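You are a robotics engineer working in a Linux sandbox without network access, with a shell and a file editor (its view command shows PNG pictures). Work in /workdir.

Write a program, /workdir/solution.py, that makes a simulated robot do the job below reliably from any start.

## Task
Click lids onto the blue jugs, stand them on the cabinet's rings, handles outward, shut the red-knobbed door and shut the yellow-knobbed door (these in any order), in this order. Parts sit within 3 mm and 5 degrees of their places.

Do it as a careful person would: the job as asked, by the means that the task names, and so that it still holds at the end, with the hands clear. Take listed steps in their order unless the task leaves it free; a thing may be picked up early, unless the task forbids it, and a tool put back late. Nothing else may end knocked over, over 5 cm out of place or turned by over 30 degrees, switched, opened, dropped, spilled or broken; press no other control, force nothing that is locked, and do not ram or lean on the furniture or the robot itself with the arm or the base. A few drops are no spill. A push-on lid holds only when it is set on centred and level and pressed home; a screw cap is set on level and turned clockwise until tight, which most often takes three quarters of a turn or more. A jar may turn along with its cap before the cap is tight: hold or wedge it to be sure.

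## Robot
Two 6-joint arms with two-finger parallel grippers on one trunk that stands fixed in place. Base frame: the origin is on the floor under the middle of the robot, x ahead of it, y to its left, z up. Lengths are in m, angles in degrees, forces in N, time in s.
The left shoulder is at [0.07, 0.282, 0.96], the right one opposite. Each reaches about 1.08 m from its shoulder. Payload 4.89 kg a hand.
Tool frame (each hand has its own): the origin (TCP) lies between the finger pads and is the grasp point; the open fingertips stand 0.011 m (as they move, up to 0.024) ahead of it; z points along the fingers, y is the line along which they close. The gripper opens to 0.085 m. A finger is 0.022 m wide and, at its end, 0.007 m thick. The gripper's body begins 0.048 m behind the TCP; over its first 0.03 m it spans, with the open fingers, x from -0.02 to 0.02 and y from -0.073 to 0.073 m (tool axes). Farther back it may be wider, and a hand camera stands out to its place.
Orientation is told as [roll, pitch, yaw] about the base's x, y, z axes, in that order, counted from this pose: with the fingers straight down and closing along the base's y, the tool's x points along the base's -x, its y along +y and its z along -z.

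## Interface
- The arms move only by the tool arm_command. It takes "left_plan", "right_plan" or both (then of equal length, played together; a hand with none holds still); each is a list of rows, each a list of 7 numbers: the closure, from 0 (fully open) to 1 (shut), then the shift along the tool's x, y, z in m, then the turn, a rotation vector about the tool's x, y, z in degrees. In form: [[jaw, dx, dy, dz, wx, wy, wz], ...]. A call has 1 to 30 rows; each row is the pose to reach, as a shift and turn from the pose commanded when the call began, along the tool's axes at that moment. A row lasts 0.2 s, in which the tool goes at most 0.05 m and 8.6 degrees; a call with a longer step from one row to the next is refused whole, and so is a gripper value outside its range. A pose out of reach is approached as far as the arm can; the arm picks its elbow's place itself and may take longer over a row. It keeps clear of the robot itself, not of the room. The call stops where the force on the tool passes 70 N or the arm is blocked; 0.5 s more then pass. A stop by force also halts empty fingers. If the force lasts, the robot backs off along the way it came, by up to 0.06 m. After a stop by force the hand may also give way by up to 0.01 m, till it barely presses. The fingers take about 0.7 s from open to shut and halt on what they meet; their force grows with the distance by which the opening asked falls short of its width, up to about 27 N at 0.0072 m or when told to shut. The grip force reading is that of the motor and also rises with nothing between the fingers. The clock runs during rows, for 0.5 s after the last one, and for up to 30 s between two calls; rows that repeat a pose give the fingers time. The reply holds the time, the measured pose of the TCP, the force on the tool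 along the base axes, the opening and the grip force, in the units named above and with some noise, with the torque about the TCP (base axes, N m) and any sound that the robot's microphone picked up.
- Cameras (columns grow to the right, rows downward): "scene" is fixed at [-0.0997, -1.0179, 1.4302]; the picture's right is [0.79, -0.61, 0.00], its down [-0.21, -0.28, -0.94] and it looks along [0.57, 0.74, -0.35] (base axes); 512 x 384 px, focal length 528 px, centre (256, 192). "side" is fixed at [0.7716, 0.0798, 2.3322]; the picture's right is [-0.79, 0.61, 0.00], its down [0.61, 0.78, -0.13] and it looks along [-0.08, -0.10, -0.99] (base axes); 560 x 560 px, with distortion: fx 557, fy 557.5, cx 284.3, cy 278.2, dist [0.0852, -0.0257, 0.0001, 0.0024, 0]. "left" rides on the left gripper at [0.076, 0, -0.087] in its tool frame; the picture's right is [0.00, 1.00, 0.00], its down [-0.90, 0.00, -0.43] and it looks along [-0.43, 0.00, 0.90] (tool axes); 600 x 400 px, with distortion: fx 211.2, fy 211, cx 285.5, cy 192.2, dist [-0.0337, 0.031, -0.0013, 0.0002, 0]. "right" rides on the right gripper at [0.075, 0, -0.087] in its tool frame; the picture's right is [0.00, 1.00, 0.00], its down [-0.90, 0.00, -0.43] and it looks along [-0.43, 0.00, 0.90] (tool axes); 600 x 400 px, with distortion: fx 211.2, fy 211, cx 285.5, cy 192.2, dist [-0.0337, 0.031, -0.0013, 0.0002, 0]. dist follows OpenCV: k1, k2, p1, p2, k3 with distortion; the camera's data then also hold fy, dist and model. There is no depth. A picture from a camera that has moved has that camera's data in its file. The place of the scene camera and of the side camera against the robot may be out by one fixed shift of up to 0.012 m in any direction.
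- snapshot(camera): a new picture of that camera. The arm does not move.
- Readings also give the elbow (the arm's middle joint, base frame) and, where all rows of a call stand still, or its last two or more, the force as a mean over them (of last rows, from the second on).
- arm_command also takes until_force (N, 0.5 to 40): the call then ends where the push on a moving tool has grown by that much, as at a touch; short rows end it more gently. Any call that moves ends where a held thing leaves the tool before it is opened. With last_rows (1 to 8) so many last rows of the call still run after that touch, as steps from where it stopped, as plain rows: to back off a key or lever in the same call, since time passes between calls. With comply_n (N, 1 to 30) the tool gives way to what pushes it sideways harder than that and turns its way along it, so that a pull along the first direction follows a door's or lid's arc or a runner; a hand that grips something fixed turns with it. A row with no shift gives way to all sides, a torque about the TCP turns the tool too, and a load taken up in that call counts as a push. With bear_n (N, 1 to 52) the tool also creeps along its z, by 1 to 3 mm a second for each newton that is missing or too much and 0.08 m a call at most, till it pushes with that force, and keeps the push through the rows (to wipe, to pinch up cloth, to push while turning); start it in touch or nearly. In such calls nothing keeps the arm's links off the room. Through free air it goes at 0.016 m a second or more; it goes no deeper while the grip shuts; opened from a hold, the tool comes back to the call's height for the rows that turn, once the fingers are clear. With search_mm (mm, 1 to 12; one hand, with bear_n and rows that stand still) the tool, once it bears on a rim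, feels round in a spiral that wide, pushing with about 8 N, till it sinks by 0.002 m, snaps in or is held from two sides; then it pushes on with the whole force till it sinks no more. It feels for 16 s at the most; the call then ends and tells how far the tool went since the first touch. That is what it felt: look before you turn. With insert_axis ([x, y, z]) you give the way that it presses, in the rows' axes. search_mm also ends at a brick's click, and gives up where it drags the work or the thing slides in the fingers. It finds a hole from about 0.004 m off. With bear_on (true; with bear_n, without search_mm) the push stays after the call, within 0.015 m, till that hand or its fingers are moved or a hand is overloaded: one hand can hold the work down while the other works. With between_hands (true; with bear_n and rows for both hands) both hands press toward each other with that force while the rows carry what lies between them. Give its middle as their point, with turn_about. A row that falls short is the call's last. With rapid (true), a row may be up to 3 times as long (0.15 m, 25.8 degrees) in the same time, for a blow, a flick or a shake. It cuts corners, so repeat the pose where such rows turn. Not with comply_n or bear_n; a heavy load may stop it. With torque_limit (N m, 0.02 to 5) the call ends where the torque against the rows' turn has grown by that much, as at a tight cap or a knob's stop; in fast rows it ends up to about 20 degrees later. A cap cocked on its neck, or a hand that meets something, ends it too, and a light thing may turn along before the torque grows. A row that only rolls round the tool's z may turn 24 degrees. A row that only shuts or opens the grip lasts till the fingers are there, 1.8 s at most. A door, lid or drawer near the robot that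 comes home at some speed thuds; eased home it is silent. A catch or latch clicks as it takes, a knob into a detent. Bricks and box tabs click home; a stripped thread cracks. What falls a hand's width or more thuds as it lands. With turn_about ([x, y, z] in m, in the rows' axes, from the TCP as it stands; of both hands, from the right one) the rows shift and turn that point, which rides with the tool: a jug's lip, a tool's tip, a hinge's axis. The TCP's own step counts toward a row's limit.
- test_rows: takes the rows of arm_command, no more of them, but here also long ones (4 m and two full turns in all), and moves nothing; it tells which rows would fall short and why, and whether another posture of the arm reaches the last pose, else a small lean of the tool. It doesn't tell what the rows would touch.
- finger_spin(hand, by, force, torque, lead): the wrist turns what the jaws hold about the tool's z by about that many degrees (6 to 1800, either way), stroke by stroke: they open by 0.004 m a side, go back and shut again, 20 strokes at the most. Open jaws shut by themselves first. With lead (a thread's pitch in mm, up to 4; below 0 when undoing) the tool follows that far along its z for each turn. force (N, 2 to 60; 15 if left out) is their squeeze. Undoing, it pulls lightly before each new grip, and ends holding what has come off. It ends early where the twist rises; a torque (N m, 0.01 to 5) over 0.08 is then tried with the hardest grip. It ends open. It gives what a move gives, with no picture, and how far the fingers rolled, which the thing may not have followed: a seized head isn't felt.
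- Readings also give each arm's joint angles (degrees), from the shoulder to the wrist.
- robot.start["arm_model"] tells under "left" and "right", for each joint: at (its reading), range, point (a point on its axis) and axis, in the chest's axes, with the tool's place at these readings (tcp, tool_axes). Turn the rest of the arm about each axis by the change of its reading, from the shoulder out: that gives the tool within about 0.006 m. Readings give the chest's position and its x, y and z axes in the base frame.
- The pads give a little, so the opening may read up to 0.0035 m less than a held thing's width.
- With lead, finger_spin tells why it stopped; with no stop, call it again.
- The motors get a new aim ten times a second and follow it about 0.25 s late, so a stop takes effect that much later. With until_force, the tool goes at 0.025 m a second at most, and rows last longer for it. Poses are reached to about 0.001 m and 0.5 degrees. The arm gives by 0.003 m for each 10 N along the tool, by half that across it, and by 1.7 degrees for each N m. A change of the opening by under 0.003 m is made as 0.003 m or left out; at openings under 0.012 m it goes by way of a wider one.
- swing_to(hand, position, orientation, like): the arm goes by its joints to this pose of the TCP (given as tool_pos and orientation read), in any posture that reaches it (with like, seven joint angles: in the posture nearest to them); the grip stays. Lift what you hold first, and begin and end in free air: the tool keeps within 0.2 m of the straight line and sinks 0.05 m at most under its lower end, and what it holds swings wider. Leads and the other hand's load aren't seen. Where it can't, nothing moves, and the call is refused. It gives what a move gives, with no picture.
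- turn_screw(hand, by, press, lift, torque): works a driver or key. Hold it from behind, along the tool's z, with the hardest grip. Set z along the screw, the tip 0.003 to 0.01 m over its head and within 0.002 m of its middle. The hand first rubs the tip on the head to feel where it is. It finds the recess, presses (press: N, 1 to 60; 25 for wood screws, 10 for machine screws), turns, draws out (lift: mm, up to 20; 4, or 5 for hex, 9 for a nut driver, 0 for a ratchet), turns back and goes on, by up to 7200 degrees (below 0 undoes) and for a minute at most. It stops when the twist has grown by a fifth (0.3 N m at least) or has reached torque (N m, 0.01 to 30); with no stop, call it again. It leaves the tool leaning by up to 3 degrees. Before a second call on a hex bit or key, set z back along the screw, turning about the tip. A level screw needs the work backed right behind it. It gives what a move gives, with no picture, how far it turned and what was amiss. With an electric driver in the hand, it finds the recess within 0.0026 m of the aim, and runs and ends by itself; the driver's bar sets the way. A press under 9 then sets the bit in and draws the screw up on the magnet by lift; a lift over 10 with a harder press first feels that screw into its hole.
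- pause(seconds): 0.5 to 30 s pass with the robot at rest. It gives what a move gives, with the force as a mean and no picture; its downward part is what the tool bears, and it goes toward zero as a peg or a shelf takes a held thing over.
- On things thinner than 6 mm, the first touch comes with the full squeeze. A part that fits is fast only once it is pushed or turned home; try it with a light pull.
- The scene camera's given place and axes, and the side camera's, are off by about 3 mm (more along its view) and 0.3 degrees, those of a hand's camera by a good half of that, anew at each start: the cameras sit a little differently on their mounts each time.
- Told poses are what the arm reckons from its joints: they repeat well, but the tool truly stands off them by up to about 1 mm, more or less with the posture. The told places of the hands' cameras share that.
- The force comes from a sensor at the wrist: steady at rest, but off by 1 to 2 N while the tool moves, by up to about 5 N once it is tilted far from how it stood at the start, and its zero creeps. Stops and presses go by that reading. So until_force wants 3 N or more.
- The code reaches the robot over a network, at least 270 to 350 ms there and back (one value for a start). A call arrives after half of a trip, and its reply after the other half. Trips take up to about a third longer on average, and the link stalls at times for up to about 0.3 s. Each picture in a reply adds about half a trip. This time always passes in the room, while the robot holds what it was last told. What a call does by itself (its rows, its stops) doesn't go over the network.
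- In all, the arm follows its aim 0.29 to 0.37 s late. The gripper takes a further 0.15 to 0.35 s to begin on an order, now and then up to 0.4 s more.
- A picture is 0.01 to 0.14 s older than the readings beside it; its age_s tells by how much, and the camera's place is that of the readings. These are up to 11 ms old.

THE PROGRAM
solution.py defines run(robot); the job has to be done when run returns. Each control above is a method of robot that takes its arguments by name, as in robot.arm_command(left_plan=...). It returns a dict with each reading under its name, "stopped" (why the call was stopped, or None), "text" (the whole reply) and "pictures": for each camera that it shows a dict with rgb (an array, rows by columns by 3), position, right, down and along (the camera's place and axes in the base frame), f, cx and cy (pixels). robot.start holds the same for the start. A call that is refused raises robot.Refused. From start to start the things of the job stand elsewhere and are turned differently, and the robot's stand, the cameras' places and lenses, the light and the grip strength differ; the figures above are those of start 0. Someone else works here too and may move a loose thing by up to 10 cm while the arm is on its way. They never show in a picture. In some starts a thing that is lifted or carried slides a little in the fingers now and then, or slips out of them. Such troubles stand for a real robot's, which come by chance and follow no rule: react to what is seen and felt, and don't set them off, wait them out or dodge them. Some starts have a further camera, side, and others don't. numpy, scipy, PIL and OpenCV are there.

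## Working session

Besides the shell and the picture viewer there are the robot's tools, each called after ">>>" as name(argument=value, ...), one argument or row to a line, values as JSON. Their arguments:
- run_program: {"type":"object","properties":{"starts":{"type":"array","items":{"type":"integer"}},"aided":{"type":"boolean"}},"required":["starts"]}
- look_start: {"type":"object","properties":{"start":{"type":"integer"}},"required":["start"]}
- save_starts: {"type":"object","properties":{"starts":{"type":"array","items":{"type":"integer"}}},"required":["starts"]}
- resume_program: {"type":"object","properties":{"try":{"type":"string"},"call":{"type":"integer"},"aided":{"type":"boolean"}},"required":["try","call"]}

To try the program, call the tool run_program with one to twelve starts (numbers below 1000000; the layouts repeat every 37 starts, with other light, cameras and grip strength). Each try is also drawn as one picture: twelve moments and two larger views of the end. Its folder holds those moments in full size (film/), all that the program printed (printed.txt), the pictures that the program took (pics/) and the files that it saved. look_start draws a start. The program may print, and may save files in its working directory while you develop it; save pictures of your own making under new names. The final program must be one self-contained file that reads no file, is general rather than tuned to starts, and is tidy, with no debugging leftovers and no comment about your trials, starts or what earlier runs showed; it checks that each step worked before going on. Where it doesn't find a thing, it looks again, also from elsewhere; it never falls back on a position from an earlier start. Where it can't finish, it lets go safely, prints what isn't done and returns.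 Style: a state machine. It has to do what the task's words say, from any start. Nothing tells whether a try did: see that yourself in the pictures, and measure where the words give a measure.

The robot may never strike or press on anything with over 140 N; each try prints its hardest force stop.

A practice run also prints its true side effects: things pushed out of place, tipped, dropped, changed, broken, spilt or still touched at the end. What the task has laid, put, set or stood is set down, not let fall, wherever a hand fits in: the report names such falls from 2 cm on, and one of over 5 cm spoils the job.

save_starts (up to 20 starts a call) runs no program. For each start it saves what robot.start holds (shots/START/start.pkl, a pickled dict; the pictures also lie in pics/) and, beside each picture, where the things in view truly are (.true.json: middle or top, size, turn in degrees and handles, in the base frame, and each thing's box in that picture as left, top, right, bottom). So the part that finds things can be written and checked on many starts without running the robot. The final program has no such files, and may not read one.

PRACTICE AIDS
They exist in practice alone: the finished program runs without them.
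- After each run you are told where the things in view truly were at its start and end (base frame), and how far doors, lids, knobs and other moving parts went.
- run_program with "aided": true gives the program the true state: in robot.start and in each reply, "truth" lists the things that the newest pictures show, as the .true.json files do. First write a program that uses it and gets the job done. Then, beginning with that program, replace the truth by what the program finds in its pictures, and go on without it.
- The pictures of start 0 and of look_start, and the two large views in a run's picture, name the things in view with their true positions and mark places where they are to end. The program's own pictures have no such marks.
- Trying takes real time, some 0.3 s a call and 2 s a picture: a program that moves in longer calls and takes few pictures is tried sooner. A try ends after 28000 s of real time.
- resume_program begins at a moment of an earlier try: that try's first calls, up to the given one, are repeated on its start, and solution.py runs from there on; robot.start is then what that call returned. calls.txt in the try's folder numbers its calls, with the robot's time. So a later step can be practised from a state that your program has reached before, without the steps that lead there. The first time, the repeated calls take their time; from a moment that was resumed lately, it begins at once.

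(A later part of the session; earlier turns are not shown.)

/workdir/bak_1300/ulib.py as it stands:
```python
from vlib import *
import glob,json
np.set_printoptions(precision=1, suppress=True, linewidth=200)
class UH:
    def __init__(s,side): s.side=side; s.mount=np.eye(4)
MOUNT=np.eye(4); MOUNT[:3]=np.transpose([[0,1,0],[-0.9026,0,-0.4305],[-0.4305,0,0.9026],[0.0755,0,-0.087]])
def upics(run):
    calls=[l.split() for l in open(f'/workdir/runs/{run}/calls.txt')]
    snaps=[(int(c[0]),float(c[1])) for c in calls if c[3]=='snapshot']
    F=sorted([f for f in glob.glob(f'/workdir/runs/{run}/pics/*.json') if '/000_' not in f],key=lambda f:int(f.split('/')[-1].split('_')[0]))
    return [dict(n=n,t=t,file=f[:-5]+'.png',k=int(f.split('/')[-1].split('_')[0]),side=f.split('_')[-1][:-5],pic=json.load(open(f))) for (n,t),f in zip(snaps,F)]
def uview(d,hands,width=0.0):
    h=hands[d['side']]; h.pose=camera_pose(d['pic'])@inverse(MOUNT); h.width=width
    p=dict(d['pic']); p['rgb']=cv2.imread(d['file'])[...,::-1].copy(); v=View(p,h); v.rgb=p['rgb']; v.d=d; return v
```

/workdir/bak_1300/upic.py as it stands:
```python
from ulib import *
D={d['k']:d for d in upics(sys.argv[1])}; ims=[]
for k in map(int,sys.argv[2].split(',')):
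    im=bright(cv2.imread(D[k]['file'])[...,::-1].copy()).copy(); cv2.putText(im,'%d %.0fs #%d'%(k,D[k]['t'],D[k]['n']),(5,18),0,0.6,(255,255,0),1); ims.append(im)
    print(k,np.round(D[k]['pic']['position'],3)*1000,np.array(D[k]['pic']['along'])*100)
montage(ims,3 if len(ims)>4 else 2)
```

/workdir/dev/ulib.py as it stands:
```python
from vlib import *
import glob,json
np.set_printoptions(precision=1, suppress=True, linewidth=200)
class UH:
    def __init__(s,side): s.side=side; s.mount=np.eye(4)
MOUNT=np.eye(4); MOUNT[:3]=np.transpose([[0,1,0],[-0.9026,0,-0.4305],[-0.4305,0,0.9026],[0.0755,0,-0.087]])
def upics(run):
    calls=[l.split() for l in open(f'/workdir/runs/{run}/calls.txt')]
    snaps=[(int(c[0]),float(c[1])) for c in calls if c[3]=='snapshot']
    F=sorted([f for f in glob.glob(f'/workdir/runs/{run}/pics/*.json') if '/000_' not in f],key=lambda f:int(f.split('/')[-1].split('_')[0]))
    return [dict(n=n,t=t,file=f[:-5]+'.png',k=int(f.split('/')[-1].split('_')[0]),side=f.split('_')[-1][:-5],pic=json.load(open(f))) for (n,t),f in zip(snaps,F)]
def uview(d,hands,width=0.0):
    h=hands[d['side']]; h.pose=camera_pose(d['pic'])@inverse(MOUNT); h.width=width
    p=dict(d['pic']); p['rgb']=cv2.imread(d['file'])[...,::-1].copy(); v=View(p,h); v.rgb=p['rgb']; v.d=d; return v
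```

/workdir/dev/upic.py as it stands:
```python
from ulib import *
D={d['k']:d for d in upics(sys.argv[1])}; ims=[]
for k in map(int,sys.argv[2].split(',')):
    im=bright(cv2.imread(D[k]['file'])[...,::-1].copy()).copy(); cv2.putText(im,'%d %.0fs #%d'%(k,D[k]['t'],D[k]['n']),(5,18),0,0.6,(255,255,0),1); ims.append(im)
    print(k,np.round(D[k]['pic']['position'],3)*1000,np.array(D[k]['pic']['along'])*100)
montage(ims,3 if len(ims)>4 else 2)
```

>>> run_program(
  starts=[338,339,340,341,342,343,344,345,346,347,348,349],
)

```text
start 338: the program ran to its end; ended at 864 s after 355 calls; force stops 0; side effects: none; picture: runs/039_start338/film.png
truly, at the start (base frame, m): small blue jug middle [0.568, 0.232, 0.796], turned 53.0 degrees; small blue jug middle [0.383, 0.243, 0.796], turned 131.0 degrees; small blue jug middle [0.945, -0.312, 0.796], turned 113.0 degrees; blue lid middle [0.6, 0.05, 0.745], turned 128.0 degrees; blue lid middle [0.663, -0.066, 0.745], turned -35.0 degrees; blue lid middle [0.751, -0.154, 0.745], turned 5.0 degrees; red-knobbed door middle [0.526, 0.115, 0.851], turned to 112.0 degrees (shut 0.0, open 120.0); yellow-knobbed door middle [0.843, -0.202, 0.851], turned to 112.0 degrees (shut 0.0, open 120.0); jug cabinet middle [0.8, 0.072, 0.849], turned -45.0 degrees
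truly, at the end (base frame, m): small blue jug middle [0.799, 0.07, 0.806], turned -46.0 degrees; small blue jug middle [0.719, 0.15, 0.806], turned -45.0 degrees; small blue jug middle [0.878, -0.009, 0.806], turned -44.0 degrees; blue lid middle [0.732, 0.162, 0.883], turned -50.0 degrees; blue lid middle [0.812, 0.083, 0.883], turned -128.0 degrees; blue lid middle [0.89, 0.004, 0.883], turned -147.0 degrees; red-knobbed door middle [0.675, 0.076, 0.851], turned to 0.0 degrees (shut 0.0, open 120.0); yellow-knobbed door middle [0.804, -0.053, 0.851], turned to 0.0 degrees (shut 0.0, open 120.0)
truly, parts that move: red-knobbed door turns from 0 (shut) to 120 (open) degrees: 112 at the start, 0 to 112 on the way, 0 at the end; yellow-knobbed door turns from 0 (shut) to 120 (open) degrees: 112 at the start, 0 to 112 on the way, 0 at the end; left glass door turns from 0 (shut) to 95 (open) degrees: 0 at the start, 0 to 0 on the way, 0 at the end; teal gift box front wall turns from 90 (shut) to 0 (open) degrees: 0 at the start, 0 to 0 on the way, 0 at the end; teal gift box right front ear turns from 90 (shut) to 0 (open) degrees: 0 at the start, 0 to 0 on the way, 0 at the end; teal gift box left front ear turns from 90 (shut) to 0 (open) degrees: 0 at the start, 0 to 0 on the way, 0 at the end; teal gift box right outer wall turns from 90 (shut) to 0 (open) degrees: 0 at the start, 0 to 0 on the way, 0 at the end; teal gift box right wall top turns from 90 (shut) to 0 (open) degrees: 0 at the start, 0 to 0 on the way, 0 at the end

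start 339: the program ran to its end; ended at 850 s after 363 calls; force stops 0; side effects: none; picture: runs/039_start339/film.png
truly, at the start (base frame, m): small blue jug middle [0.51, 0.302, 0.796], turned 177.0 degrees; small blue jug middle [0.398, 0.102, 0.796], turned -65.0 degrees; small blue jug middle [0.972, -0.385, 0.796], turned -160.0 degrees; blue lid middle [0.539, -0.083, 0.745], turned -75.0 degrees; blue lid middle [0.627, -0.172, 0.745], turned -35.0 degrees; blue lid middle [0.716, -0.26, 0.745], turned 5.0 degrees; red-knobbed door middle [0.491, 0.009, 0.851], turned to 112.0 degrees (shut 0.0, open 120.0); yellow-knobbed door middle [0.808, -0.308, 0.851], turned to 112.0 degrees (shut 0.0, open 120.0); jug cabinet middle [0.765, -0.034, 0.849], turned -45.0 degrees; pine board middle [0.704, -0.095, 0.722], turned -45.0 degrees
truly, at the end (base frame, m): small blue jug middle [0.684, 0.044, 0.806], turned -46.0 degrees; small blue jug middle [0.764, -0.036, 0.806], turned -46.0 degrees; small blue jug middle [0.844, -0.113, 0.806], turned -46.0 degrees; blue lid middle [0.777, -0.024, 0.883], turned -51.0 degrees; blue lid middle [0.697, 0.056, 0.883], turned 107.0 degrees; blue lid middle [0.856, -0.101, 0.883], turned 64.0 degrees; red-knobbed door middle [0.64, -0.031, 0.851], turned to 0.0 degrees (shut 0.0, open 120.0); yellow-knobbed door middle [0.768, -0.159, 0.851], turned to -0.0 degrees (shut 0.0, open 120.0)
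truly, parts that move: red-knobbed door turns from 0 (shut) to 120 (open) degrees: 112 at the start, 0 to 112 on the way, 0 at the end; yellow-knobbed door turns from 0 (shut) to 120 (open) degrees: 112 at the start, 0 to 112 on the way, -0 at the end; left glass door turns from 0 (shut) to 95 (open) degrees: 0 at the start, 0 to 0 on the way, 0 at the end; teal gift box left front ear turns from 90 (shut) to 0 (open) degrees: 0 at the start, 0 to 0 on the way, 0 at the end; teal gift box left outer wall turns from 90 (shut) to 0 (open) degrees: 0 at the start, 0 to 0 on the way, 0 at the end; teal gift box left wall top turns from 90 (shut) to 0 (open) degrees: 0 at the start, 0 to 0 on the way, 0 at the end; teal gift box left inner wall turns from 90 (shut) to 0 (open) degrees: 0 at the start, 0 to 0 on the way, 0 at the end; teal gift box front wall turns from 90 (shut) to 0 (open) degrees: 0 at the start, 0 to 0 on the way, 0 at the end
take: a lid is not where it was

start 340: the program ran to its end; ended at 719 s after 316 calls; force stops 0; side effects: none; picture: runs/039_start340/film.png
truly, at the start (base frame, m): small blue jug middle [0.56, 0.394, 0.796], turned 103.0 degrees; small blue jug middle [0.404, 0.214, 0.796], turned -115.0 degrees; small blue jug middle [0.914, -0.338, 0.796], turned 22.0 degrees; blue lid middle [0.574, 0.023, 0.745], turned -75.0 degrees; blue lid middle [0.663, -0.066, 0.745], turned -35.0 degrees; blue lid middle [0.729, -0.173, 0.745], turned 121.0 degrees; red-knobbed door middle [0.526, 0.115, 0.851], turned to 112.0 degrees (shut 0.0, open 120.0); yellow-knobbed door middle [0.843, -0.202, 0.851], turned to 112.0 degrees (shut 0.0, open 120.0)
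truly, at the end (base frame, m): small blue jug middle [0.879, -0.008, 0.806], turned -46.0 degrees; small blue jug middle [0.72, 0.15, 0.806], turned -46.0 degrees; small blue jug middle [0.799, 0.071, 0.806], turned -45.0 degrees; blue lid middle [0.733, 0.162, 0.883], turned -1.0 degrees; blue lid middle [0.892, 0.004, 0.883], turned -178.0 degrees; blue lid middle [0.812, 0.083, 0.883], turned 43.0 degrees; red-knobbed door middle [0.675, 0.075, 0.851], turned to 0.0 degrees (shut 0.0, open 120.0); yellow-knobbed door middle [0.804, -0.053, 0.851], turned to -0.0 degrees (shut 0.0, open 120.0)
truly, parts that move: red-knobbed door turns from 0 (shut) to 120 (open) degrees: 112 at the start, 0 to 112 on the way, 0 at the end; yellow-knobbed door turns from 0 (shut) to 120 (open) degrees: 112 at the start, 0 to 112 on the way, -0 at the end; left glass door turns from 0 (shut) to 95 (open) degrees: 0 at the start, 0 to 0 on the way, 0 at the end; teal gift box left front ear turns from 90 (shut) to 0 (open) degrees: 0 at the start, 0 to 0 on the way, 0 at the end; teal gift box left outer wall turns from 90 (shut) to 0 (open) degrees: 0 at the start, 0 to 0 on the way, 0 at the end; teal gift box left wall top turns from 90 (shut) to 0 (open) degrees: 0 at the start, 0 to 0 on the way, 0 at the end; teal gift box left inner wall turns from 90 (shut) to 0 (open) degrees: 0 at the start, 0 to 0 on the way, 0 at the end; teal gift box front wall turns from 90 (shut) to 0 (open) degrees: 0 at the start, 0 to 0 on the way, 0 at the end

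start 341: the program ran to its end; ended at 905 s after 379 calls; force stops 0; side effects: none; picture: runs/039_start341/film.png
truly, at the start (base frame, m): small blue jug middle [0.612, 0.291, 0.796], turned 55.0 degrees; small blue jug middle [0.439, 0.259, 0.796], turned -132.0 degrees; small blue jug middle [1.055, -0.272, 0.796], turned -48.0 degrees; blue lid middle [0.645, 0.093, 0.745], turned -75.0 degrees; blue lid middle [0.733, 0.005, 0.745], turned -35.0 degrees; blue lid middle [0.809, -0.09, 0.745], turned -130.0 degrees; red-knobbed door middle [0.597, 0.186, 0.851], turned to 112.0 degrees (shut 0.0, open 120.0); yellow-knobbed door middle [0.914, -0.131, 0.851], turned to 112.0 degrees (shut 0.0, open 120.0); jug cabinet middle [0.871, 0.143, 0.849], turned -45.0 degrees; plastic cup middle [0.87, 0.488, 0.76], turned -55.0 degrees
truly, at the end (base frame, m): small blue jug middle [0.87, 0.141, 0.806], turned -46.0 degrees; small blue jug middle [0.791, 0.22, 0.806], turned -46.0 degrees; small blue jug middle [0.948, 0.062, 0.806], turned -45.0 degrees; blue lid middle [0.803, 0.232, 0.883], turned 16.0 degrees; blue lid middle [0.883, 0.153, 0.883], turned -170.0 degrees; blue lid middle [0.961, 0.075, 0.883], turned -89.0 degrees; red-knobbed door middle [0.746, 0.146, 0.851], turned to 0.0 degrees (shut 0.0, open 120.0); yellow-knobbed door middle [0.874, 0.018, 0.851], turned to -0.0 degrees (shut 0.0, open 120.0)
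truly, parts that move: red-knobbed door turns from 0 (shut) to 120 (open) degrees: 112 at the start, 0 to 112 on the way, 0 at the end; yellow-knobbed door turns from 0 (shut) to 120 (open) degrees: 112 at the start, 0 to 112 on the way, -0 at the end; teal gift box left front ear turns from 90 (shut) to 0 (open) degrees: 0 at the start, 0 to 0 on the way, 0 at the end; teal gift box left outer wall turns from 90 (shut) to 0 (open) degrees: 0 at the start, 0 to 0 on the way, 0 at the end; teal gift box left wall top turns from 90 (shut) to 0 (open) degrees: 0 at the start, 0 to 0 on the way, 0 at the end; teal gift box left inner wall turns from 90 (shut) to 0 (open) degrees: 0 at the start, 0 to 0 on the way, 0 at the end; teal gift box front wall turns from 90 (shut) to 0 (open) degrees: 0 at the start, 0 to 0 on the way, 0 at the end; teal gift box right front ear turns from 90 (shut) to 0 (open) degrees: 0 at the start, 0 to 0 on the way, 0 at the end
carry: the lid has slipped out of the fingers

start 342: the program ran to its end; ended at 836 s after 363 calls; force stops 0; side effects: none; picture: runs/039_start342/film.png
truly, at the start (base frame, m): small blue jug middle [0.608, 0.318, 0.796], turned 38.0 degrees; small blue jug middle [0.407, 0.169, 0.796], turned 137.0 degrees; small blue jug middle [0.924, -0.359, 0.796], turned 9.0 degrees; blue lid middle [0.574, 0.023, 0.745], turned -75.0 degrees; blue lid middle [0.633, -0.095, 0.745], turned -134.0 degrees; blue lid middle [0.711, -0.175, 0.745], turned 137.0 degrees; red-knobbed door middle [0.526, 0.115, 0.851], turned to 112.0 degrees (shut 0.0, open 120.0); yellow-knobbed door middle [0.843, -0.202, 0.851], turned to 112.0 degrees (shut 0.0, open 120.0); jug cabinet middle [0.8,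 0.072, 0.849], turned -45.0 degrees; plastic cup middle [0.799, 0.417, 0.76], turned -55.0 degrees; bottle cap middle [1.018, 0.255, 0.918], turned -45.0 degrees
truly, at the end (base frame, m): small blue jug middle [0.799, 0.071, 0.806], turned -45.0 degrees; small blue jug middle [0.719, 0.15, 0.806], turned -46.0 degrees; small blue jug middle [0.879, -0.008, 0.806], turned -46.0 degrees; blue lid middle [0.812, 0.083, 0.883], turned -153.0 degrees; blue lid middle [0.732, 0.163, 0.883], turned 47.0 degrees; blue lid middle [0.892, 0.005, 0.883], turned 75.0 degrees; red-knobbed door middle [0.675, 0.075, 0.851], turned to 0.0 degrees (shut 0.0, open 120.0); yellow-knobbed door middle [0.804, -0.053, 0.851], turned to -0.0 degrees (shut 0.0, open 120.0)
truly, parts that move: red-knobbed door turns from 0 (shut) to 120 (open) degrees: 112 at the start, 0 to 112 on the way, 0 at the end; yellow-knobbed door turns from 0 (shut) to 120 (open) degrees: 112 at the start, 0 to 112 on the way, -0 at the end; left glass door turns from 0 (shut) to 95 (open) degrees: 0 at the start, 0 to 0 on the way, 0 at the end; teal gift box left front ear turns from 90 (shut) to 0 (open) degrees: 0 at the start, 0 to 0 on the way, 0 at the end; teal gift box left outer wall turns from 90 (shut) to 0 (open) degrees: 0 at the start, 0 to 0 on the way, 0 at the end; teal gift box left wall top turns from 90 (shut) to 0 (open) degrees: 0 at the start, 0 to 0 on the way, 0 at the end; teal gift box left inner wall turns from 90 (shut) to 0 (open) degrees: 0 at the start, 0 to 0 on the way, 0 at the end; teal gift box front wall turns from 90 (shut) to 0 (open) degrees: 0 at the start, 0 to 0 on the way, 0 at the end
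take: a lid is not where it was

start 343: the program ran to its end; ended at 879 s after 376 calls; force stops 0; side effects: none; picture: runs/039_start343/film.png
truly, at the start (base frame, m): small blue jug middle [0.598, 0.35, 0.796], turned 91.0 degrees; small blue jug middle [0.503, 0.206, 0.796], turned -56.0 degrees; small blue jug middle [0.946, -0.16, 0.796], turned -33.0 degrees; blue lid middle [0.586, 0.047, 0.745], turned -59.0 degrees; blue lid middle [0.663, -0.066, 0.745], turned -35.0 degrees; blue lid middle [0.751, -0.154, 0.745], turned 5.0 degrees; red-knobbed door middle [0.526, 0.115, 0.851], turned to 112.0 degrees (shut 0.0, open 120.0); yellow-knobbed door middle [0.843, -0.202, 0.851], turned to 112.0 degrees (shut 0.0, open 120.0); jug cabinet middle [0.8, 0.072, 0.849], turned -45.0 degrees; plastic cup middle [0.799, 0.417, 0.76], turned -55.0 degrees; bottle cap middle [1.018, 0.255, 0.918], turned -45.0 degrees
truly, at the end (base frame, m): small blue jug middle [0.878, -0.008, 0.806], turned -47.0 degrees; small blue jug middle [0.72, 0.15, 0.806], turned -46.0 degrees; small blue jug middle [0.799, 0.07, 0.806], turned -46.0 degrees; blue lid middle [0.891, 0.004, 0.883], turned 171.0 degrees; blue lid middle [0.811, 0.082, 0.883], turned -23.0 degrees; blue lid middle [0.732, 0.162, 0.883], turned 21.0 degrees; red-knobbed door middle [0.675, 0.075, 0.851], turned to 0.0 degrees (shut 0.0, open 120.0); yellow-knobbed door middle [0.804, -0.053, 0.851], turned to 0.0 degrees (shut 0.0, open 120.0)
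truly, parts that move: red-knobbed door turns from 0 (shut) to 120 (open) degrees: 112 at the start, 0 to 112 on the way, 0 at the end; yellow-knobbed door turns from 0 (shut) to 120 (open) degrees: 112 at the start, 0 to 112 on the way, 0 at the end; left glass door turns from 0 (shut) to 95 (open) degrees: 0 at the start, 0 to 0 on the way, 0 at the end; teal gift box right outer wall turns from 90 (shut) to 0 (open) degrees: 0 at the start, 0 to 0 on the way, 0 at the end; teal gift box right wall top turns from 90 (shut) to 0 (open) degrees: 0 at the start, 0 to 0 on the way, 0 at the end; teal gift box right inner wall turns from 90 (shut) to 0 (open) degrees: 0 at the start, 0 to 0 on the way, 0 at the end; teal gift box right back ear turns from 90 (shut) to 0 (open) degrees: 0 at the start, 0 to 0 on the way, 0 at the end; teal gift box left outer wall turns from 90 (shut) to 0 (open) degrees: 0 at the start, 0 to 0 on the way, 0 at the end
seat_lid: a jug is not where it was

start 344: the program ran to its end; ended at 845 s after 357 calls; force stops 0; side effects: none; picture: runs/039_start344/film.png
truly, at the start (base frame, m): small blue jug middle [0.408, 0.456, 0.744], turned -135.0 degrees; small blue jug middle [0.347, 0.156, 0.796], turned 118.0 degrees; small blue jug middle [0.89, -0.327, 0.796], turned -90.0 degrees; blue lid middle [0.523, -0.008, 0.745], turned -48.0 degrees; blue lid middle [0.627, -0.101, 0.745], turned -35.0 degrees; blue lid middle [0.716, -0.19, 0.745], turned 5.0 degrees; red-knobbed door middle [0.491, 0.079, 0.851], turned to 112.0 degrees (shut 0.0, open 120.0); yellow-knobbed door middle [0.808, -0.237, 0.851], turned to 112.0 degrees (shut 0.0, open 120.0); jug cabinet middle [0.765, 0.036, 0.849],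 turned -45.0 degrees
truly, at the end (base frame, m): small blue jug middle [0.764, 0.035, 0.806], turned -45.0 degrees; small blue jug middle [0.684, 0.114, 0.806], turned -46.0 degrees; small blue jug middle [0.843, -0.044, 0.806], turned -45.0 degrees; blue lid middle [0.696, 0.127, 0.883], turned 147.0 degrees; blue lid middle [0.776, 0.047, 0.883], turned 0.0 degrees; blue lid middle [0.856, -0.031, 0.883], turned 55.0 degrees; red-knobbed door middle [0.64, 0.04, 0.851], turned to 0.0 degrees (shut 0.0, open 120.0); yellow-knobbed door middle [0.768, -0.088, 0.851], turned to -0.0 degrees (shut 0.0, open 120.0)
truly, parts that move: red-knobbed door turns from 0 (shut) to 120 (open) degrees: 112 at the start, 0 to 112 on the way, 0 at the end; yellow-knobbed door turns from 0 (shut) to 120 (open) degrees: 112 at the start, 0 to 112 on the way, -0 at the end; left glass door turns from 0 (shut) to 95 (open) degrees: 0 at the start, 0 to 0 on the way, 0 at the end; teal gift box right front ear turns from 90 (shut) to 0 (open) degrees: 0 at the start, 0 to 0 on the way, 0 at the end; teal gift box right outer wall turns from 90 (shut) to 0 (open) degrees: 0 at the start, 0 to 0 on the way, 0 at the end; teal gift box front wall turns from 90 (shut) to 0 (open) degrees: 0 at the start, 0 to 0 on the way, 0 at the end; teal gift box left front ear turns from 90 (shut) to 0 (open) degrees: 0 at the start, 0 to 0 on the way, 0 at the end; teal gift box left outer wall turns from 90 (shut) to 0 (open) degrees: 0 at the start, 0 to 0 on the way, 0 at the end

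start 345: the program ran to its end; ended at 2445 s after 883 calls; force stops 0; side effects: none; picture: runs/039_start345/film.png
truly, at the start (base frame, m): small blue jug middle [0.475, 0.304, 0.796], turned -150.0 degrees; small blue jug middle [0.396, 0.147, 0.796], turned 72.0 degrees; small blue jug middle [0.874, -0.375, 0.796], turned -51.0 degrees; blue lid middle [0.552, 0.004, 0.745], turned 13.0 degrees; blue lid middle [0.627, -0.101, 0.745], turned -35.0 degrees; blue lid middle [0.716, -0.189, 0.745], turned 5.0 degrees; red-knobbed door middle [0.491, 0.08, 0.851], turned to 112.0 degrees (shut 0.0, open 120.0); yellow-knobbed door middle [0.808, -0.237, 0.851], turned to 112.0 degrees (shut 0.0, open 120.0); jug cabinet middle [0.765, 0.037, 0.849], turned -45.0 degrees; pine board middle [0.704, -0.025, 0.722], turned -45.0 degrees; bottle cap middle [0.983, 0.219, 0.918], turned -45.0 degrees; plastic cup middle [0.764, 0.382, 0.76], turned -55.0 degrees
truly, at the end (base frame, m): small blue jug middle [0.684, 0.114, 0.806], turned -46.0 degrees; small blue jug middle [0.843, -0.044, 0.806], turned -46.0 degrees; small blue jug middle [0.763, 0.035, 0.806], turned -46.0 degrees; blue lid middle [0.697, 0.127, 0.883], turned 114.0 degrees; blue lid middle [0.856, -0.031, 0.883], turned -166.0 degrees; blue lid middle [0.776, 0.047, 0.883], turned 15.0 degrees; red-knobbed door middle [0.64, 0.04, 0.851], turned to 0.0 degrees (shut 0.0, open 120.0); yellow-knobbed door middle [0.768, -0.088, 0.851], turned to -0.0 degrees (shut 0.0, open 120.0)
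truly, parts that move: red-knobbed door turns from 0 (shut) to 120 (open) degrees: 112 at the start, 0 to 112 on the way, 0 at the end; yellow-knobbed door turns from 0 (shut) to 120 (open) degrees: 112 at the start, 0 to 120 on the way, -0 at the end; left glass door turns from 0 (shut) to 95 (open) degrees: 0 at the start, 0 to 0 on the way, 0 at the end; teal gift box right front ear turns from 90 (shut) to 0 (open) degrees: 0 at the start, 0 to 0 on the way, 0 at the end; teal gift box right outer wall turns from 90 (shut) to 0 (open) degrees: 0 at the start, 0 to 0 on the way, 0 at the end; teal gift box right wall top turns from 90 (shut) to 0 (open) degrees: 0 at the start, 0 to 0 on the way, 0 at the end; teal gift box right inner wall turns from 90 (shut) to 0 (open) degrees: 0 at the start, 0 to 0 on the way, 0 at the end; teal gift box front wall turns from 90 (shut) to 0 (open) degrees: 0 at the start, 0 to 0 on the way, 0 at the end
carry: the lid has shifted in the fingers and needs a new grip
carry: the lid has shifted in the fingers and needs a new grip
take: the jug has shifted in the fingers and needs a new grip
take: the fingers did not close on the thing
take: the fingers did not close on the thing
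take: the fingers did not close on the thing
take: the fingers did not close on the thing
take: the fingers did not close on the thing
take: the fingers did not close on the thing
take: the fingers did not close on the thing
take: the fingers did not close on the thing
take: the fingers did not close on the thing
take: the thing has moved from between the fingers

start 346: the program ran to its end; ended at 860 s after 365 calls; force stops 0; side effects: none; picture: runs/039_start346/film.png
truly, at the start (base frame, m): small blue jug middle [0.62, 0.31, 0.796], turned 96.0 degrees; small blue jug middle [0.345, 0.31, 0.744], turned -112.0 degrees; small blue jug middle [1.055, -0.258, 0.796], turned -163.0 degrees; blue lid middle [0.645, 0.023, 0.745], turned -75.0 degrees; blue lid middle [0.733, -0.066, 0.745], turned -35.0 degrees; blue lid middle [0.822, -0.154, 0.745], turned 5.0 degrees; red-knobbed door middle [0.597, 0.115, 0.851], turned to 112.0 degrees (shut 0.0, open 120.0); yellow-knobbed door middle [0.914, -0.202, 0.851], turned to 112.0 degrees (shut 0.0, open 120.0); jug cabinet middle [0.871, 0.072, 0.849], turned -45.0 degrees
truly, at the end (base frame, m): small blue jug middle [0.87, 0.07, 0.806], turned -45.0 degrees; small blue jug middle [0.949, -0.008, 0.806], turned -46.0 degrees; small blue jug middle [0.791, 0.149, 0.806], turned -44.0 degrees; blue lid middle [0.882, 0.082, 0.883], turned 149.0 degrees; blue lid middle [0.803, 0.161, 0.883], turned 49.0 degrees; blue lid middle [0.961, 0.004, 0.883], turned -142.0 degrees; red-knobbed door middle [0.746, 0.075, 0.851], turned to 0.0 degrees (shut 0.0, open 120.0); yellow-knobbed door middle [0.874, -0.053, 0.851], turned to -0.0 degrees (shut 0.0, open 120.0)
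truly, parts that move: red-knobbed door turns from 0 (shut) to 120 (open) degrees: 112 at the start, 0 to 112 on the way, 0 at the end; yellow-knobbed door turns from 0 (shut) to 120 (open) degrees: 112 at the start, 0 to 112 on the way, -0 at the end; teal gift box left front ear turns from 90 (shut) to 0 (open) degrees: 0 at the start, 0 to 0 on the way, 0 at the end; teal gift box left outer wall turns from 90 (shut) to 0 (open) degrees: 0 at the start, 0 to 0 on the way, 0 at the end; teal gift box left wall top turns from 90 (shut) to 0 (open) degrees: 0 at the start, 0 to 0 on the way, 0 at the end; teal gift box left inner wall turns from 90 (shut) to 0 (open) degrees: 0 at the start, 0 to 0 on the way, 0 at the end; teal gift box front wall turns from 90 (shut) to 0 (open) degrees: 0 at the start, 0 to 0 on the way, 0 at the end; teal gift box right front ear turns from 90 (shut) to 0 (open) degrees: 0 at the start, 0 to 0 on the way, 0 at the end

start 347: the program ran to its end; ended at 730 s after 324 calls; force stops 0; side effects: none; picture: runs/039_start347/film.png
truly, at the start (base frame, m): small blue jug middle [0.601, 0.29, 0.796], turned 25.0 degrees; small blue jug middle [0.442, 0.16, 0.796], turned -165.0 degrees; small blue jug middle [1.035, -0.354, 0.796], turned 36.0 degrees; blue lid middle [0.61, -0.013, 0.745], turned -75.0 degrees; blue lid middle [0.698, -0.101, 0.745], turned -35.0 degrees; blue lid middle [0.755, -0.222, 0.745], turned 79.0 degrees; red-knobbed door middle [0.562, 0.079, 0.851], turned to 112.0 degrees (shut 0.0, open 120.0); yellow-knobbed door middle [0.879, -0.237, 0.851], turned to 112.0 degrees (shut 0.0, open 120.0); jug cabinet middle [0.835, 0.036, 0.849], turned -45.0 degrees
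truly, at the end (base frame, m): small blue jug middle [0.755, 0.114, 0.806], turned -45.0 degrees; small blue jug middle [0.835, 0.035, 0.806], turned -45.0 degrees; small blue jug middle [0.914, -0.044, 0.806], turned -46.0 degrees; blue lid middle [0.847, 0.047, 0.883], turned 50.0 degrees; blue lid middle [0.767, 0.127, 0.883], turned -99.0 degrees; blue lid middle [0.927, -0.031, 0.883], turned 28.0 degrees; red-knobbed door middle [0.711, 0.04, 0.851], turned to 0.0 degrees (shut 0.0, open 120.0); yellow-knobbed door middle [0.839, -0.088, 0.851], turned to -0.0 degrees (shut 0.0, open 120.0)
truly, parts that move: red-knobbed door turns from 0 (shut) to 120 (open) degrees: 112 at the start, 0 to 112 on the way, 0 at the end; yellow-knobbed door turns from 0 (shut) to 120 (open) degrees: 112 at the start, 0 to 112 on the way, -0 at the end; teal gift box left front ear turns from 90 (shut) to 0 (open) degrees: 0 at the start, 0 to 0 on the way, 0 at the end; teal gift box left outer wall turns from 90 (shut) to 0 (open) degrees: 0 at the start, 0 to 0 on the way, 0 at the end; teal gift box left wall top turns from 90 (shut) to 0 (open) degrees: 0 at the start, 0 to 0 on the way, 0 at the end; teal gift box left inner wall turns from 90 (shut) to 0 (open) degrees: 0 at the start, 0 to 0 on the way, 0 at the end; teal gift box front wall turns from 90 (shut) to 0 (open) degrees: 0 at the start, 0 to 0 on the way, 0 at the end; teal gift box right front ear turns from 90 (shut) to 0 (open) degrees: 0 at the start, 0 to 0 on the way, 0 at the end

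start 348: the program ran to its end; ended at 941 s after 395 calls; force stops 0; side effects: none; picture: runs/039_start348/film.png
truly, at the start (base frame, m): small blue jug middle [0.632, 0.254, 0.796], turned 102.0 degrees; small blue jug middle [0.417, 0.068, 0.796], turned 87.0 degrees; small blue jug middle [1.062, -0.411, 0.796], turned -29.0 degrees; blue lid middle [0.61, -0.083, 0.745], turned -75.0 degrees; blue lid middle [0.735, -0.125, 0.745], turned -45.0 degrees; blue lid middle [0.776, -0.286, 0.745], turned 143.0 degrees; red-knobbed door middle [0.562, 0.009, 0.851], turned to 112.0 degrees (shut 0.0, open 120.0); yellow-knobbed door middle [0.879, -0.308, 0.851], turned to 112.0 degrees (shut 0.0, open 120.0); jug cabinet middle [0.835, -0.034, 0.849], turned -45.0 degrees
truly, at the end (base frame, m): small blue jug middle [0.833, -0.036, 0.806], turned -47.0 degrees; small blue jug middle [0.755, 0.044, 0.806], turned -45.0 degrees; small blue jug middle [0.913, -0.114, 0.806], turned -47.0 degrees; blue lid middle [0.768, 0.056, 0.883], turned 158.0 degrees; blue lid middle [0.846, -0.024, 0.883], turned -178.0 degrees; blue lid middle [0.926, -0.102, 0.883], turned 109.0 degrees; red-knobbed door middle [0.711, -0.031, 0.851], turned to 0.0 degrees (shut 0.0, open 120.0); yellow-knobbed door middle [0.839, -0.159, 0.851], turned to -0.0 degrees (shut 0.0, open 120.0)
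truly, parts that move: red-knobbed door turns from 0 (shut) to 120 (open) degrees: 112 at the start, 0 to 112 on the way, 0 at the end; yellow-knobbed door turns from 0 (shut) to 120 (open) degrees: 112 at the start, 0 to 112 on the way, -0 at the end; teal gift box left front ear turns from 90 (shut) to 0 (open) degrees: 0 at the start, 0 to 0 on the way, 0 at the end; teal gift box left outer wall turns from 90 (shut) to 0 (open) degrees: 0 at the start, 0 to 0 on the way, 0 at the end; teal gift box left wall top turns from 90 (shut) to 0 (open) degrees: 0 at the start, 0 to 0 on the way, 0 at the end; teal gift box left inner wall turns from 90 (shut) to 0 (open) degrees: 0 at the start, 0 to 0 on the way, 0 at the end; teal gift box front wall turns from 90 (shut) to 0 (open) degrees: 0 at the start, 0 to 0 on the way, 0 at the end; teal gift box back wall turns from 90 (shut) to 0 (open) degrees: 0 at the start, 0 to 0 on the way, 0 at the end
seat_lid: the lid has shifted in the fingers and needs a new grip

start 349: the program ran to its end; ended at 874 s after 379 calls; force stops 0; side effects: none; picture: runs/039_start349/film.png
truly, at the start (base frame, m): small blue jug middle [0.836, 0.355, 0.796], turned -13.0 degrees; small blue jug middle [0.742, 0.48, 0.744], turned -171.0 degrees; small blue jug middle [0.799, -0.378, 0.796], turned -107.0 degrees; blue lid middle [0.909, 0.197, 0.745], turned 118.0 degrees; blue lid middle [0.672, -0.065, 0.745], turned -80.0 degrees; blue lid middle [0.672, -0.19, 0.745], turned -40.0 degrees; red-knobbed door middle [0.703, 0.159, 0.851], turned to 112.0 degrees (shut 0.0, open 120.0); yellow-knobbed door middle [0.703, -0.289, 0.851], turned to 112.0 degrees (shut 0.0, open 120.0)
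truly, at the end (base frame, m): small blue jug middle [0.865, 0.047, 0.806], turned -90.0 degrees; small blue jug middle [0.866, -0.176, 0.806], turned -91.0 degrees; small blue jug middle [0.864, -0.065, 0.806], turned -89.0 degrees; blue lid middle [0.883, -0.177, 0.883], turned 139.0 degrees; blue lid middle [0.882, -0.065, 0.883], turned -71.0 degrees; blue lid middle [0.883, 0.047, 0.883], turned -60.0 degrees; red-knobbed door middle [0.781, 0.026, 0.851], turned to 0.0 degrees (shut 0.0, open 120.0); yellow-knobbed door middle [0.781, -0.156, 0.851], turned to -0.0 degrees (shut 0.0, open 120.0)
truly, parts that move: red-knobbed door turns from 0 (shut) to 120 (open) degrees: 112 at the start, 0 to 112 on the way, 0 at the end; yellow-knobbed door turns from 0 (shut) to 120 (open) degrees: 112 at the start, 0 to 112 on the way, -0 at the end; left glass door turns from 0 (shut) to 95 (open) degrees: 0 at the start, 0 to 0 on the way, 0 at the end; teal gift box front wall turns from 90 (shut) to 0 (open) degrees: 0 at the start, 0 to 0 on the way, 0 at the end; teal gift box right front ear turns from 90 (shut) to 0 (open) degrees: 0 at the start, 0 to 0 on the way, 0 at the end; teal gift box left front ear turns from 90 (shut) to 0 (open) degrees: 0 at the start, 0 to 0 on the way, 0 at the end; kitchen scale tare button slides from 0 (shut) to 2 (open) mm: -0 at the start, -0 to -0 on the way, -0 at the end
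```

```bash
cd /workdir/dev; cat > endchk.py <<'E'
import numpy as np
def chk(n,yaw,jugs,lids,red,yellow):
    u=np.array([np.cos(np.radians(yaw)),np.sin(np.radians(yaw))]); v=np.array([-u[1],u[0]])
    mid=(np.array(red)+yellow)/2+v*0.1015   # shut doors' middles -> middle ring
    rings=[mid+k*112.5e-3*u for k in(-1,0,1)]
    d=[min(np.linalg.norm(np.array(l)-r) for l in lids)*1000 for r in rings]
    print(n,'mm off',np.round(d,1),'deg off',[a-yaw for a in jugs])
if __name__=='__main__':
  for row in [
 (338,-45,[-46,-45,-44],[(.732,.162),(.812,.083),(.89,.004)],(.675,.076),(.804,-.053)),
 (339,-45,[-46,-46,-46],[(.777,-.024),(.697,.056),(.856,-.101)],(.64,-.031),(.768,-.159)),
 (340,-45,[-46,-46,-45],[(.733,.162),(.892,.004),(.812,.083)],(.675,.075),(.804,-.053)),
 (341,-45,[-46,-46,-45],[(.803,.232),(.883,.153),(.961,.075)],(.746,.146),(.874,.018)),
 (342,-45,[-45,-46,-46],[(.812,.083),(.732,.163),(.892,.005)],(.675,.075),(.804,-.053)),
 (343,-45,[-47,-46,-46],[(.891,.004),(.811,.082),(.732,.162)],(.675,.075),(.804,-.053)),
 (344,-45,[-45,-46,-45],[(.696,.127),(.776,.047),(.856,-.031)],(.64,.04),(.768,-.088)),
 (345,-45,[-46,-46,-46],[(.697,.127),(.856,-.031),(.776,.047)],(.64,.04),(.768,-.088)),
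 (346,-45,[-45,-46,-44],[(.882,.082),(.803,.161),(.961,.004)],(.746,.075),(.874,-.053)),
 (347,-45,[-45,-45,-46],[(.847,.047),(.767,.127),(.927,-.031)],(.711,.04),(.839,-.088)),
 (348,-45,[-47,-45,-47],[(.768,.056),(.846,-.024),(.926,-.102)],(.711,-.031),(.839,-.159)),
 (349,-90,[-90,-91,-89],[(.883,-.177),(.882,-.065),(.883,.047)],(.781,.026),(.781,-.156))]: chk(*row)
E
python3 endchk.py
python3 - <<'E'
import sys; sys.path.insert(0,'/workdir/dev')
from ulib import *
P=upics('039_start345'); last=None
for d in P:
    p=np.array(d['pic']['position'])*1000
    if p[2]<1000: print(d['k'],d['n'],d['t'],d['side'],np.round(p),np.round(np.array(d['pic']['along'])*100))
E
```

```text
338 mm off [0.9 0.8 0.9] deg off [-1, 0, 1]
339 mm off [0.8 1.5 1.9] deg off [-1, -1, -1]
340 mm off [1.3 0.8 1.4] deg off [-1, -1, 0]
341 mm off [1.5 1.5 0.8] deg off [-1, -1, 0]
342 mm off [0.7 0.8 2.1] deg off [0, -1, -1]
343 mm off [0.4 0.8 0.8] deg off [-2, -1, -1]
344 mm off [0.4 0.8 1. ] deg off [0, -1, 0]
345 mm off [0.8 0.8 1. ] deg off [-1, -1, -1]
346 mm off [1.5 0.8 0.8] deg off [0, -1, 1]
347 mm off [0.4 0.8 1. ] deg off [0, 0, -1]
348 mm off [0.8 1.1 0.8] deg off [-2, 0, -2]
349 mm off [0.7 0.5 0.7] deg off [0, -1, 1]
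15 11 29.6 left [ 499. -227.  986.] [ 66.  66. -35.]
36 27 67.8 right [ 501. -227.  986.] [ 66.  66. -35.]
61 46 130.7 right [ 708. -114.  926.] [  5. -43. -90.]
65 49 136.5 right [ 708. -114.  866.] [  4. -43. -90.]
68 52 141.1 right [ 708. -114.  896.] [  5. -43. -90.]
118 93 265.3 right [571. -69. 926.] [-11.  41. -90.]
122 96 271.0 right [571. -68. 866.] [-11.  41. -90.]
125 99 275.6 right [570. -68. 896.] [-11.  41. -90.]
156 127 331.6 right [ 582. -162.  927.] [ 26.  35. -90.]
160 130 337.3 right [ 582. -162.  867.] [ 26.  35. -90.]
163 133 341.9 right [ 582. -162.  898.] [ 26.  35. -90.]
209 174 461.4 right [514. -53. 927.] [ 30.  30. -90.]
212 177 467.1 right [514. -53. 867.] [ 30.  30. -90.]
215 180 471.6 right [514. -53. 898.] [ 30.  30. -90.]
244 207 527.8 right [ 708. -114.  925.] [  5. -43. -90.]
248 210 533.5 right [ 708. -113.  865.] [  5. -43. -90.]
251 213 538.0 right [ 709. -114.  895.] [  5. -43. -90.]
284 244 607.4 left [437. 200. 993.] [-33. -28. -90.]
308 266 664.4 right [ 419. -143.  853.] [96. 28.  1.]
311 269 670.5 right [ 472. -128.  828.] [96. 28.  1.]
314 272 675.8 right [ 472. -127.  860.] [96. 28.  1.]
361 316 806.6 right [ 700. -513.  852.] [78. 63.  1.]
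364 319 812.5 right [ 742. -479.  826.] [78. 63.  1.]
368 322 816.9 right [ 742. -479.  856.] [78. 63.  1.]
372 326 830.5 right [ 528. -200.  854.] [70. 71.  1.]
376 330 841.6 right [646. -80. 841.] [71. 70. 10.]
382 336 852.0 right [646. -80. 823.] [71. 70. 10.]
387 340 858.8 right [645. -81. 823.] [71. 70. 10.]
389 342 861.8 right [ 605. -121.  843.] [71. 70. 10.]
398 351 884.5 left [472. 360. 993.] [  7. -42. -90.]
419 371 930.7 right [332. 129. 852.] [70. 71.  0.]
422 374 936.5 right [371. 167. 827.] [70. 71.  0.]
425 377 941.5 right [370. 167. 856.] [70. 71.  0.]
430 381 954.5 right [ 446. -120.  857.] [71. 70. -1.]
434 385 965.5 right [564.  -2. 846.] [71. 70.  7.]
440 391 976.5 right [566.  -0. 827.] [71. 70.  7.]
444 395 982.7 right [564.  -1. 827.] [71. 70.  7.]
446 397 985.7 right [524. -41. 849.] [71. 70.  7.]
456 406 1013.2 right [ 804. -450.  790.] [-49.  83.  28.]
459 409 1019.0 right [ 802. -393.  804.] [-48.  82.  30.]
501 449 1146.0 right [ 804. -450.  788.] [-49.  82.  28.]
504 452 1151.8 right [ 802. -394.  804.] [-48.  82.  30.]
543 489 1272.8 right [ 804. -450.  787.] [-49.  82.  29.]
546 492 1278.6 right [ 802. -394.  804.] [-48.  82.  30.]
584 529 1396.4 right [ 804. -450.  787.] [-49.  82.  29.]
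588 532 1402.4 right [ 802. -394.  804.] [-48.  82.  30.]
626 569 1518.7 right [ 804. -450.  787.] [-49.  82.  29.]
629 572 1524.5 right [ 802. -394.  804.] [-48.  82.  30.]
667 609 1639.5 right [ 804. -451.  788.] [-49.  83.  28.]
671 612 1645.3 right [ 802. -394.  804.] [-48.  82.  30.]
710 650 1766.4 right [ 804. -451.  788.] [-49.  83.  28.]
713 653 1772.2 right [ 801. -394.  804.] [-48.  82.  30.]
752 691 1892.6 right [ 802. -450.  788.] [-49.  82.  28.]
755 694 1898.3 right [ 800. -393.  804.] [-48.  82.  30.]
793 731 2017.7 right [ 802. -450.  788.] [-49.  82.  28.]
796 734 2023.5 right [ 800. -392.  804.] [-48.  82.  30.]
837 773 2143.6 right [ 764. -240.  885.] [-55. -35. -76.]
840 776 2149.4 right [ 751. -248.  830.] [-56. -36. -75.]
870 806 2234.8 right [ 764. -240.  885.] [-55. -36. -76.]
873 809 2240.6 right [ 752. -248.  831.] [-56. -35. -75.]
876 812 2245.5 right [ 752. -248.  860.] [-56. -35. -75.]
881 816 2263.3 right [589. -73. 894.] [ 67.  -7. -74.]
887 822 2275.1 right [527. -56. 876.] [ 71. -13. -69.]
895 830 2294.7 right [ 709. -310.  852.] [-25.  97.   1.]
898 833 2300.4 right [ 696. -258.  826.] [-25.  97.   1.]
901 836 2305.0 right [ 696. -258.  856.] [-25.  97.   1.]
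903 838 2309.4 right [ 607. -279.  856.] [71. 70.  0.]
907 842 2320.5 right [ 724. -162.  855.] [71. 70.  0.]
913 848 2331.6 right [ 724. -160.  835.] [71. 70.  1.]
917 852 2337.4 right [ 723. -161.  835.] [71. 70.  1.]
919 854 2340.4 right [ 684. -199.  860.] [71. 70.  1.]
```

View /workdir/runs/039_start345/film.png

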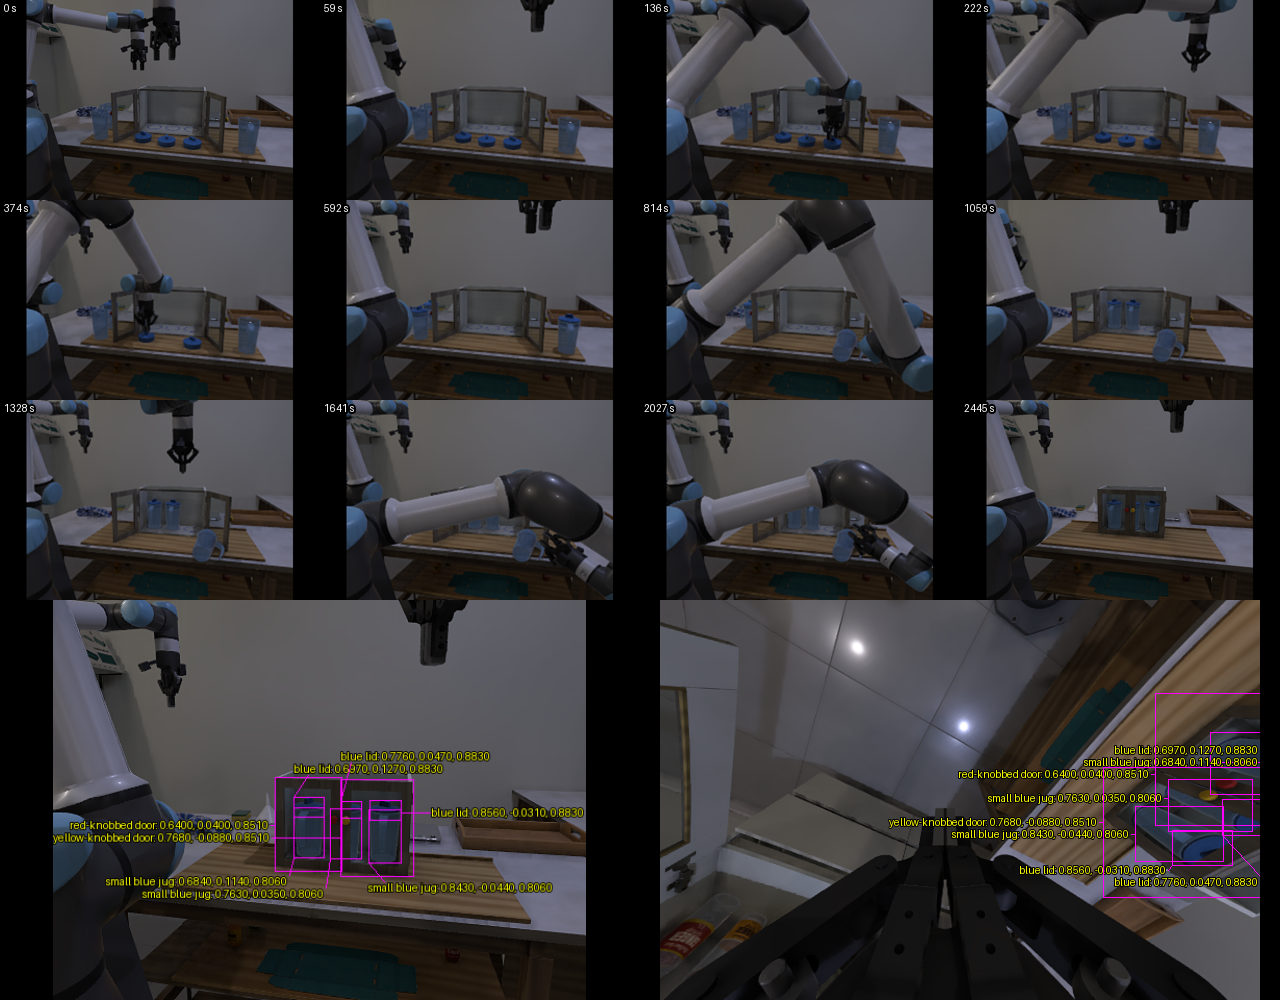

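```bash
cd /workdir/dev; python3 - <<'E'
from ulib import *
for d in upics('039_start345'):
    if 650<d['t']<760 or 1000<d['t']<1025: print(d['k'],d['n'],d['t'],d['side'],np.round(np.array(d['pic']['position'])*1000))
E
python3 upic.py 039_start345 311,314,456,459,837,840; grep -n "    def recover" -A62 /workdir/solution.py; grep -n "failures" /workdir/solution.py
```

```text
305 263 658.3 right [ 587.  -96. 1060.]
308 266 664.4 right [ 419. -143.  853.]
311 269 670.5 right [ 472. -128.  828.]
314 272 675.8 right [ 472. -127.  860.]
329 286 711.7 left [ 431. -183. 1163.]
331 288 715.6 left [ 388.   85. 1162.]
333 290 718.9 left [ 212.  121. 1161.]
335 292 721.6 left [ 161.  178. 1101.]
342 298 736.0 right [ 545. -295. 1163.]
344 300 739.9 right [ 814. -338. 1162.]
346 302 743.2 right [ 850. -514. 1162.]
348 304 746.5 right [ 877. -496. 1102.]
452 403 1004.5 right [ 765. -261. 1025.]
456 406 1013.2 right [ 804. -450.  790.]
459 409 1019.0 right [ 802. -393.  804.]
311 [ 472. -128.  828.] [96.1 27.7  0.7]
314 [ 472. -127.  860.] [96.1 27.7  1.1]
456 [ 804. -450.  790.] [-49.   82.7  27.7]
459 [ 802. -393.  804.] [-48.1  82.4  30. ]
837 [ 764. -240.  885.] [-54.8 -35.2 -75.9]
840 [ 751. -248.  830.] [-56.  -35.5 -74.9]
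2385:    def recover(self):
2386-        if self.scene.cabinet is None:
2387-            return self.find_cabinet
2388-        if self.move is not None:
2389-            self.move.thing.failures[self.move.hand, self.move.grasp.kind] += 1
2390-        self.free_hands()
2391-        self.move = None
2392-        return self.survey
2393-
2394-    def finish(self):
2395-        """Leaves the hands empty and clear, and tells what is not done."""
2396-        try:
2397-            if self.scene.cabinet is not None:
2398-                self.free_hands()
2399-        except Trouble as trouble:
2400-            print(f'the hands are not clear: {trouble}')
2401-        jugs = self.scene.jugs
2402-        for count, what in ((sum(jug.clicked for jug in jugs), 'without a lid'),
2403-                            (sum(jug.placed for jug in jugs), 'not on a ring')):
2404-            if count < JUG_COUNT:
2405-                print(f'Not done: {JUG_COUNT - count} of {JUG_COUNT} jugs {what}.')
2406-        for colour in DOOR_SIDE:
2407-            if colour not in self.shut:
2408-                print(f'Not done: the {colour}-knobbed door is not shut.')
2409-
2410-
2411-def run(robot):
2412-    Job(robot).run()
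215:    failures: Counter = field(default_factory=Counter)  # by hand and kind of grasp
242:    failures: Counter = field(default_factory=Counter)
807:        own = [grasp.cost / 2 + 0.4 * thing.failures[hand, grasp.kind] for grasp in grasps]
916:                         + (2.0 * distance + angle / 600 + jug.failures[hand, 'seat'])[:, None])
1844:            thing.failures = old.failures
2017:        if has_to_fit and max(distance / 0.009, angle / 10.0) > 1.0 + 0.5 * thing.failures[hand, grasp.kind]:
2077:        if jug.failures['ring'] < 3 or distance > 0.012 or angle > 15.0:
2228:        jug.failures[hand, 'seat'] += 1
2296:        jug.failures['ring'] += 1
2389:            self.move.thing.failures[self.move.hand, self.move.grasp.kind] += 1
```

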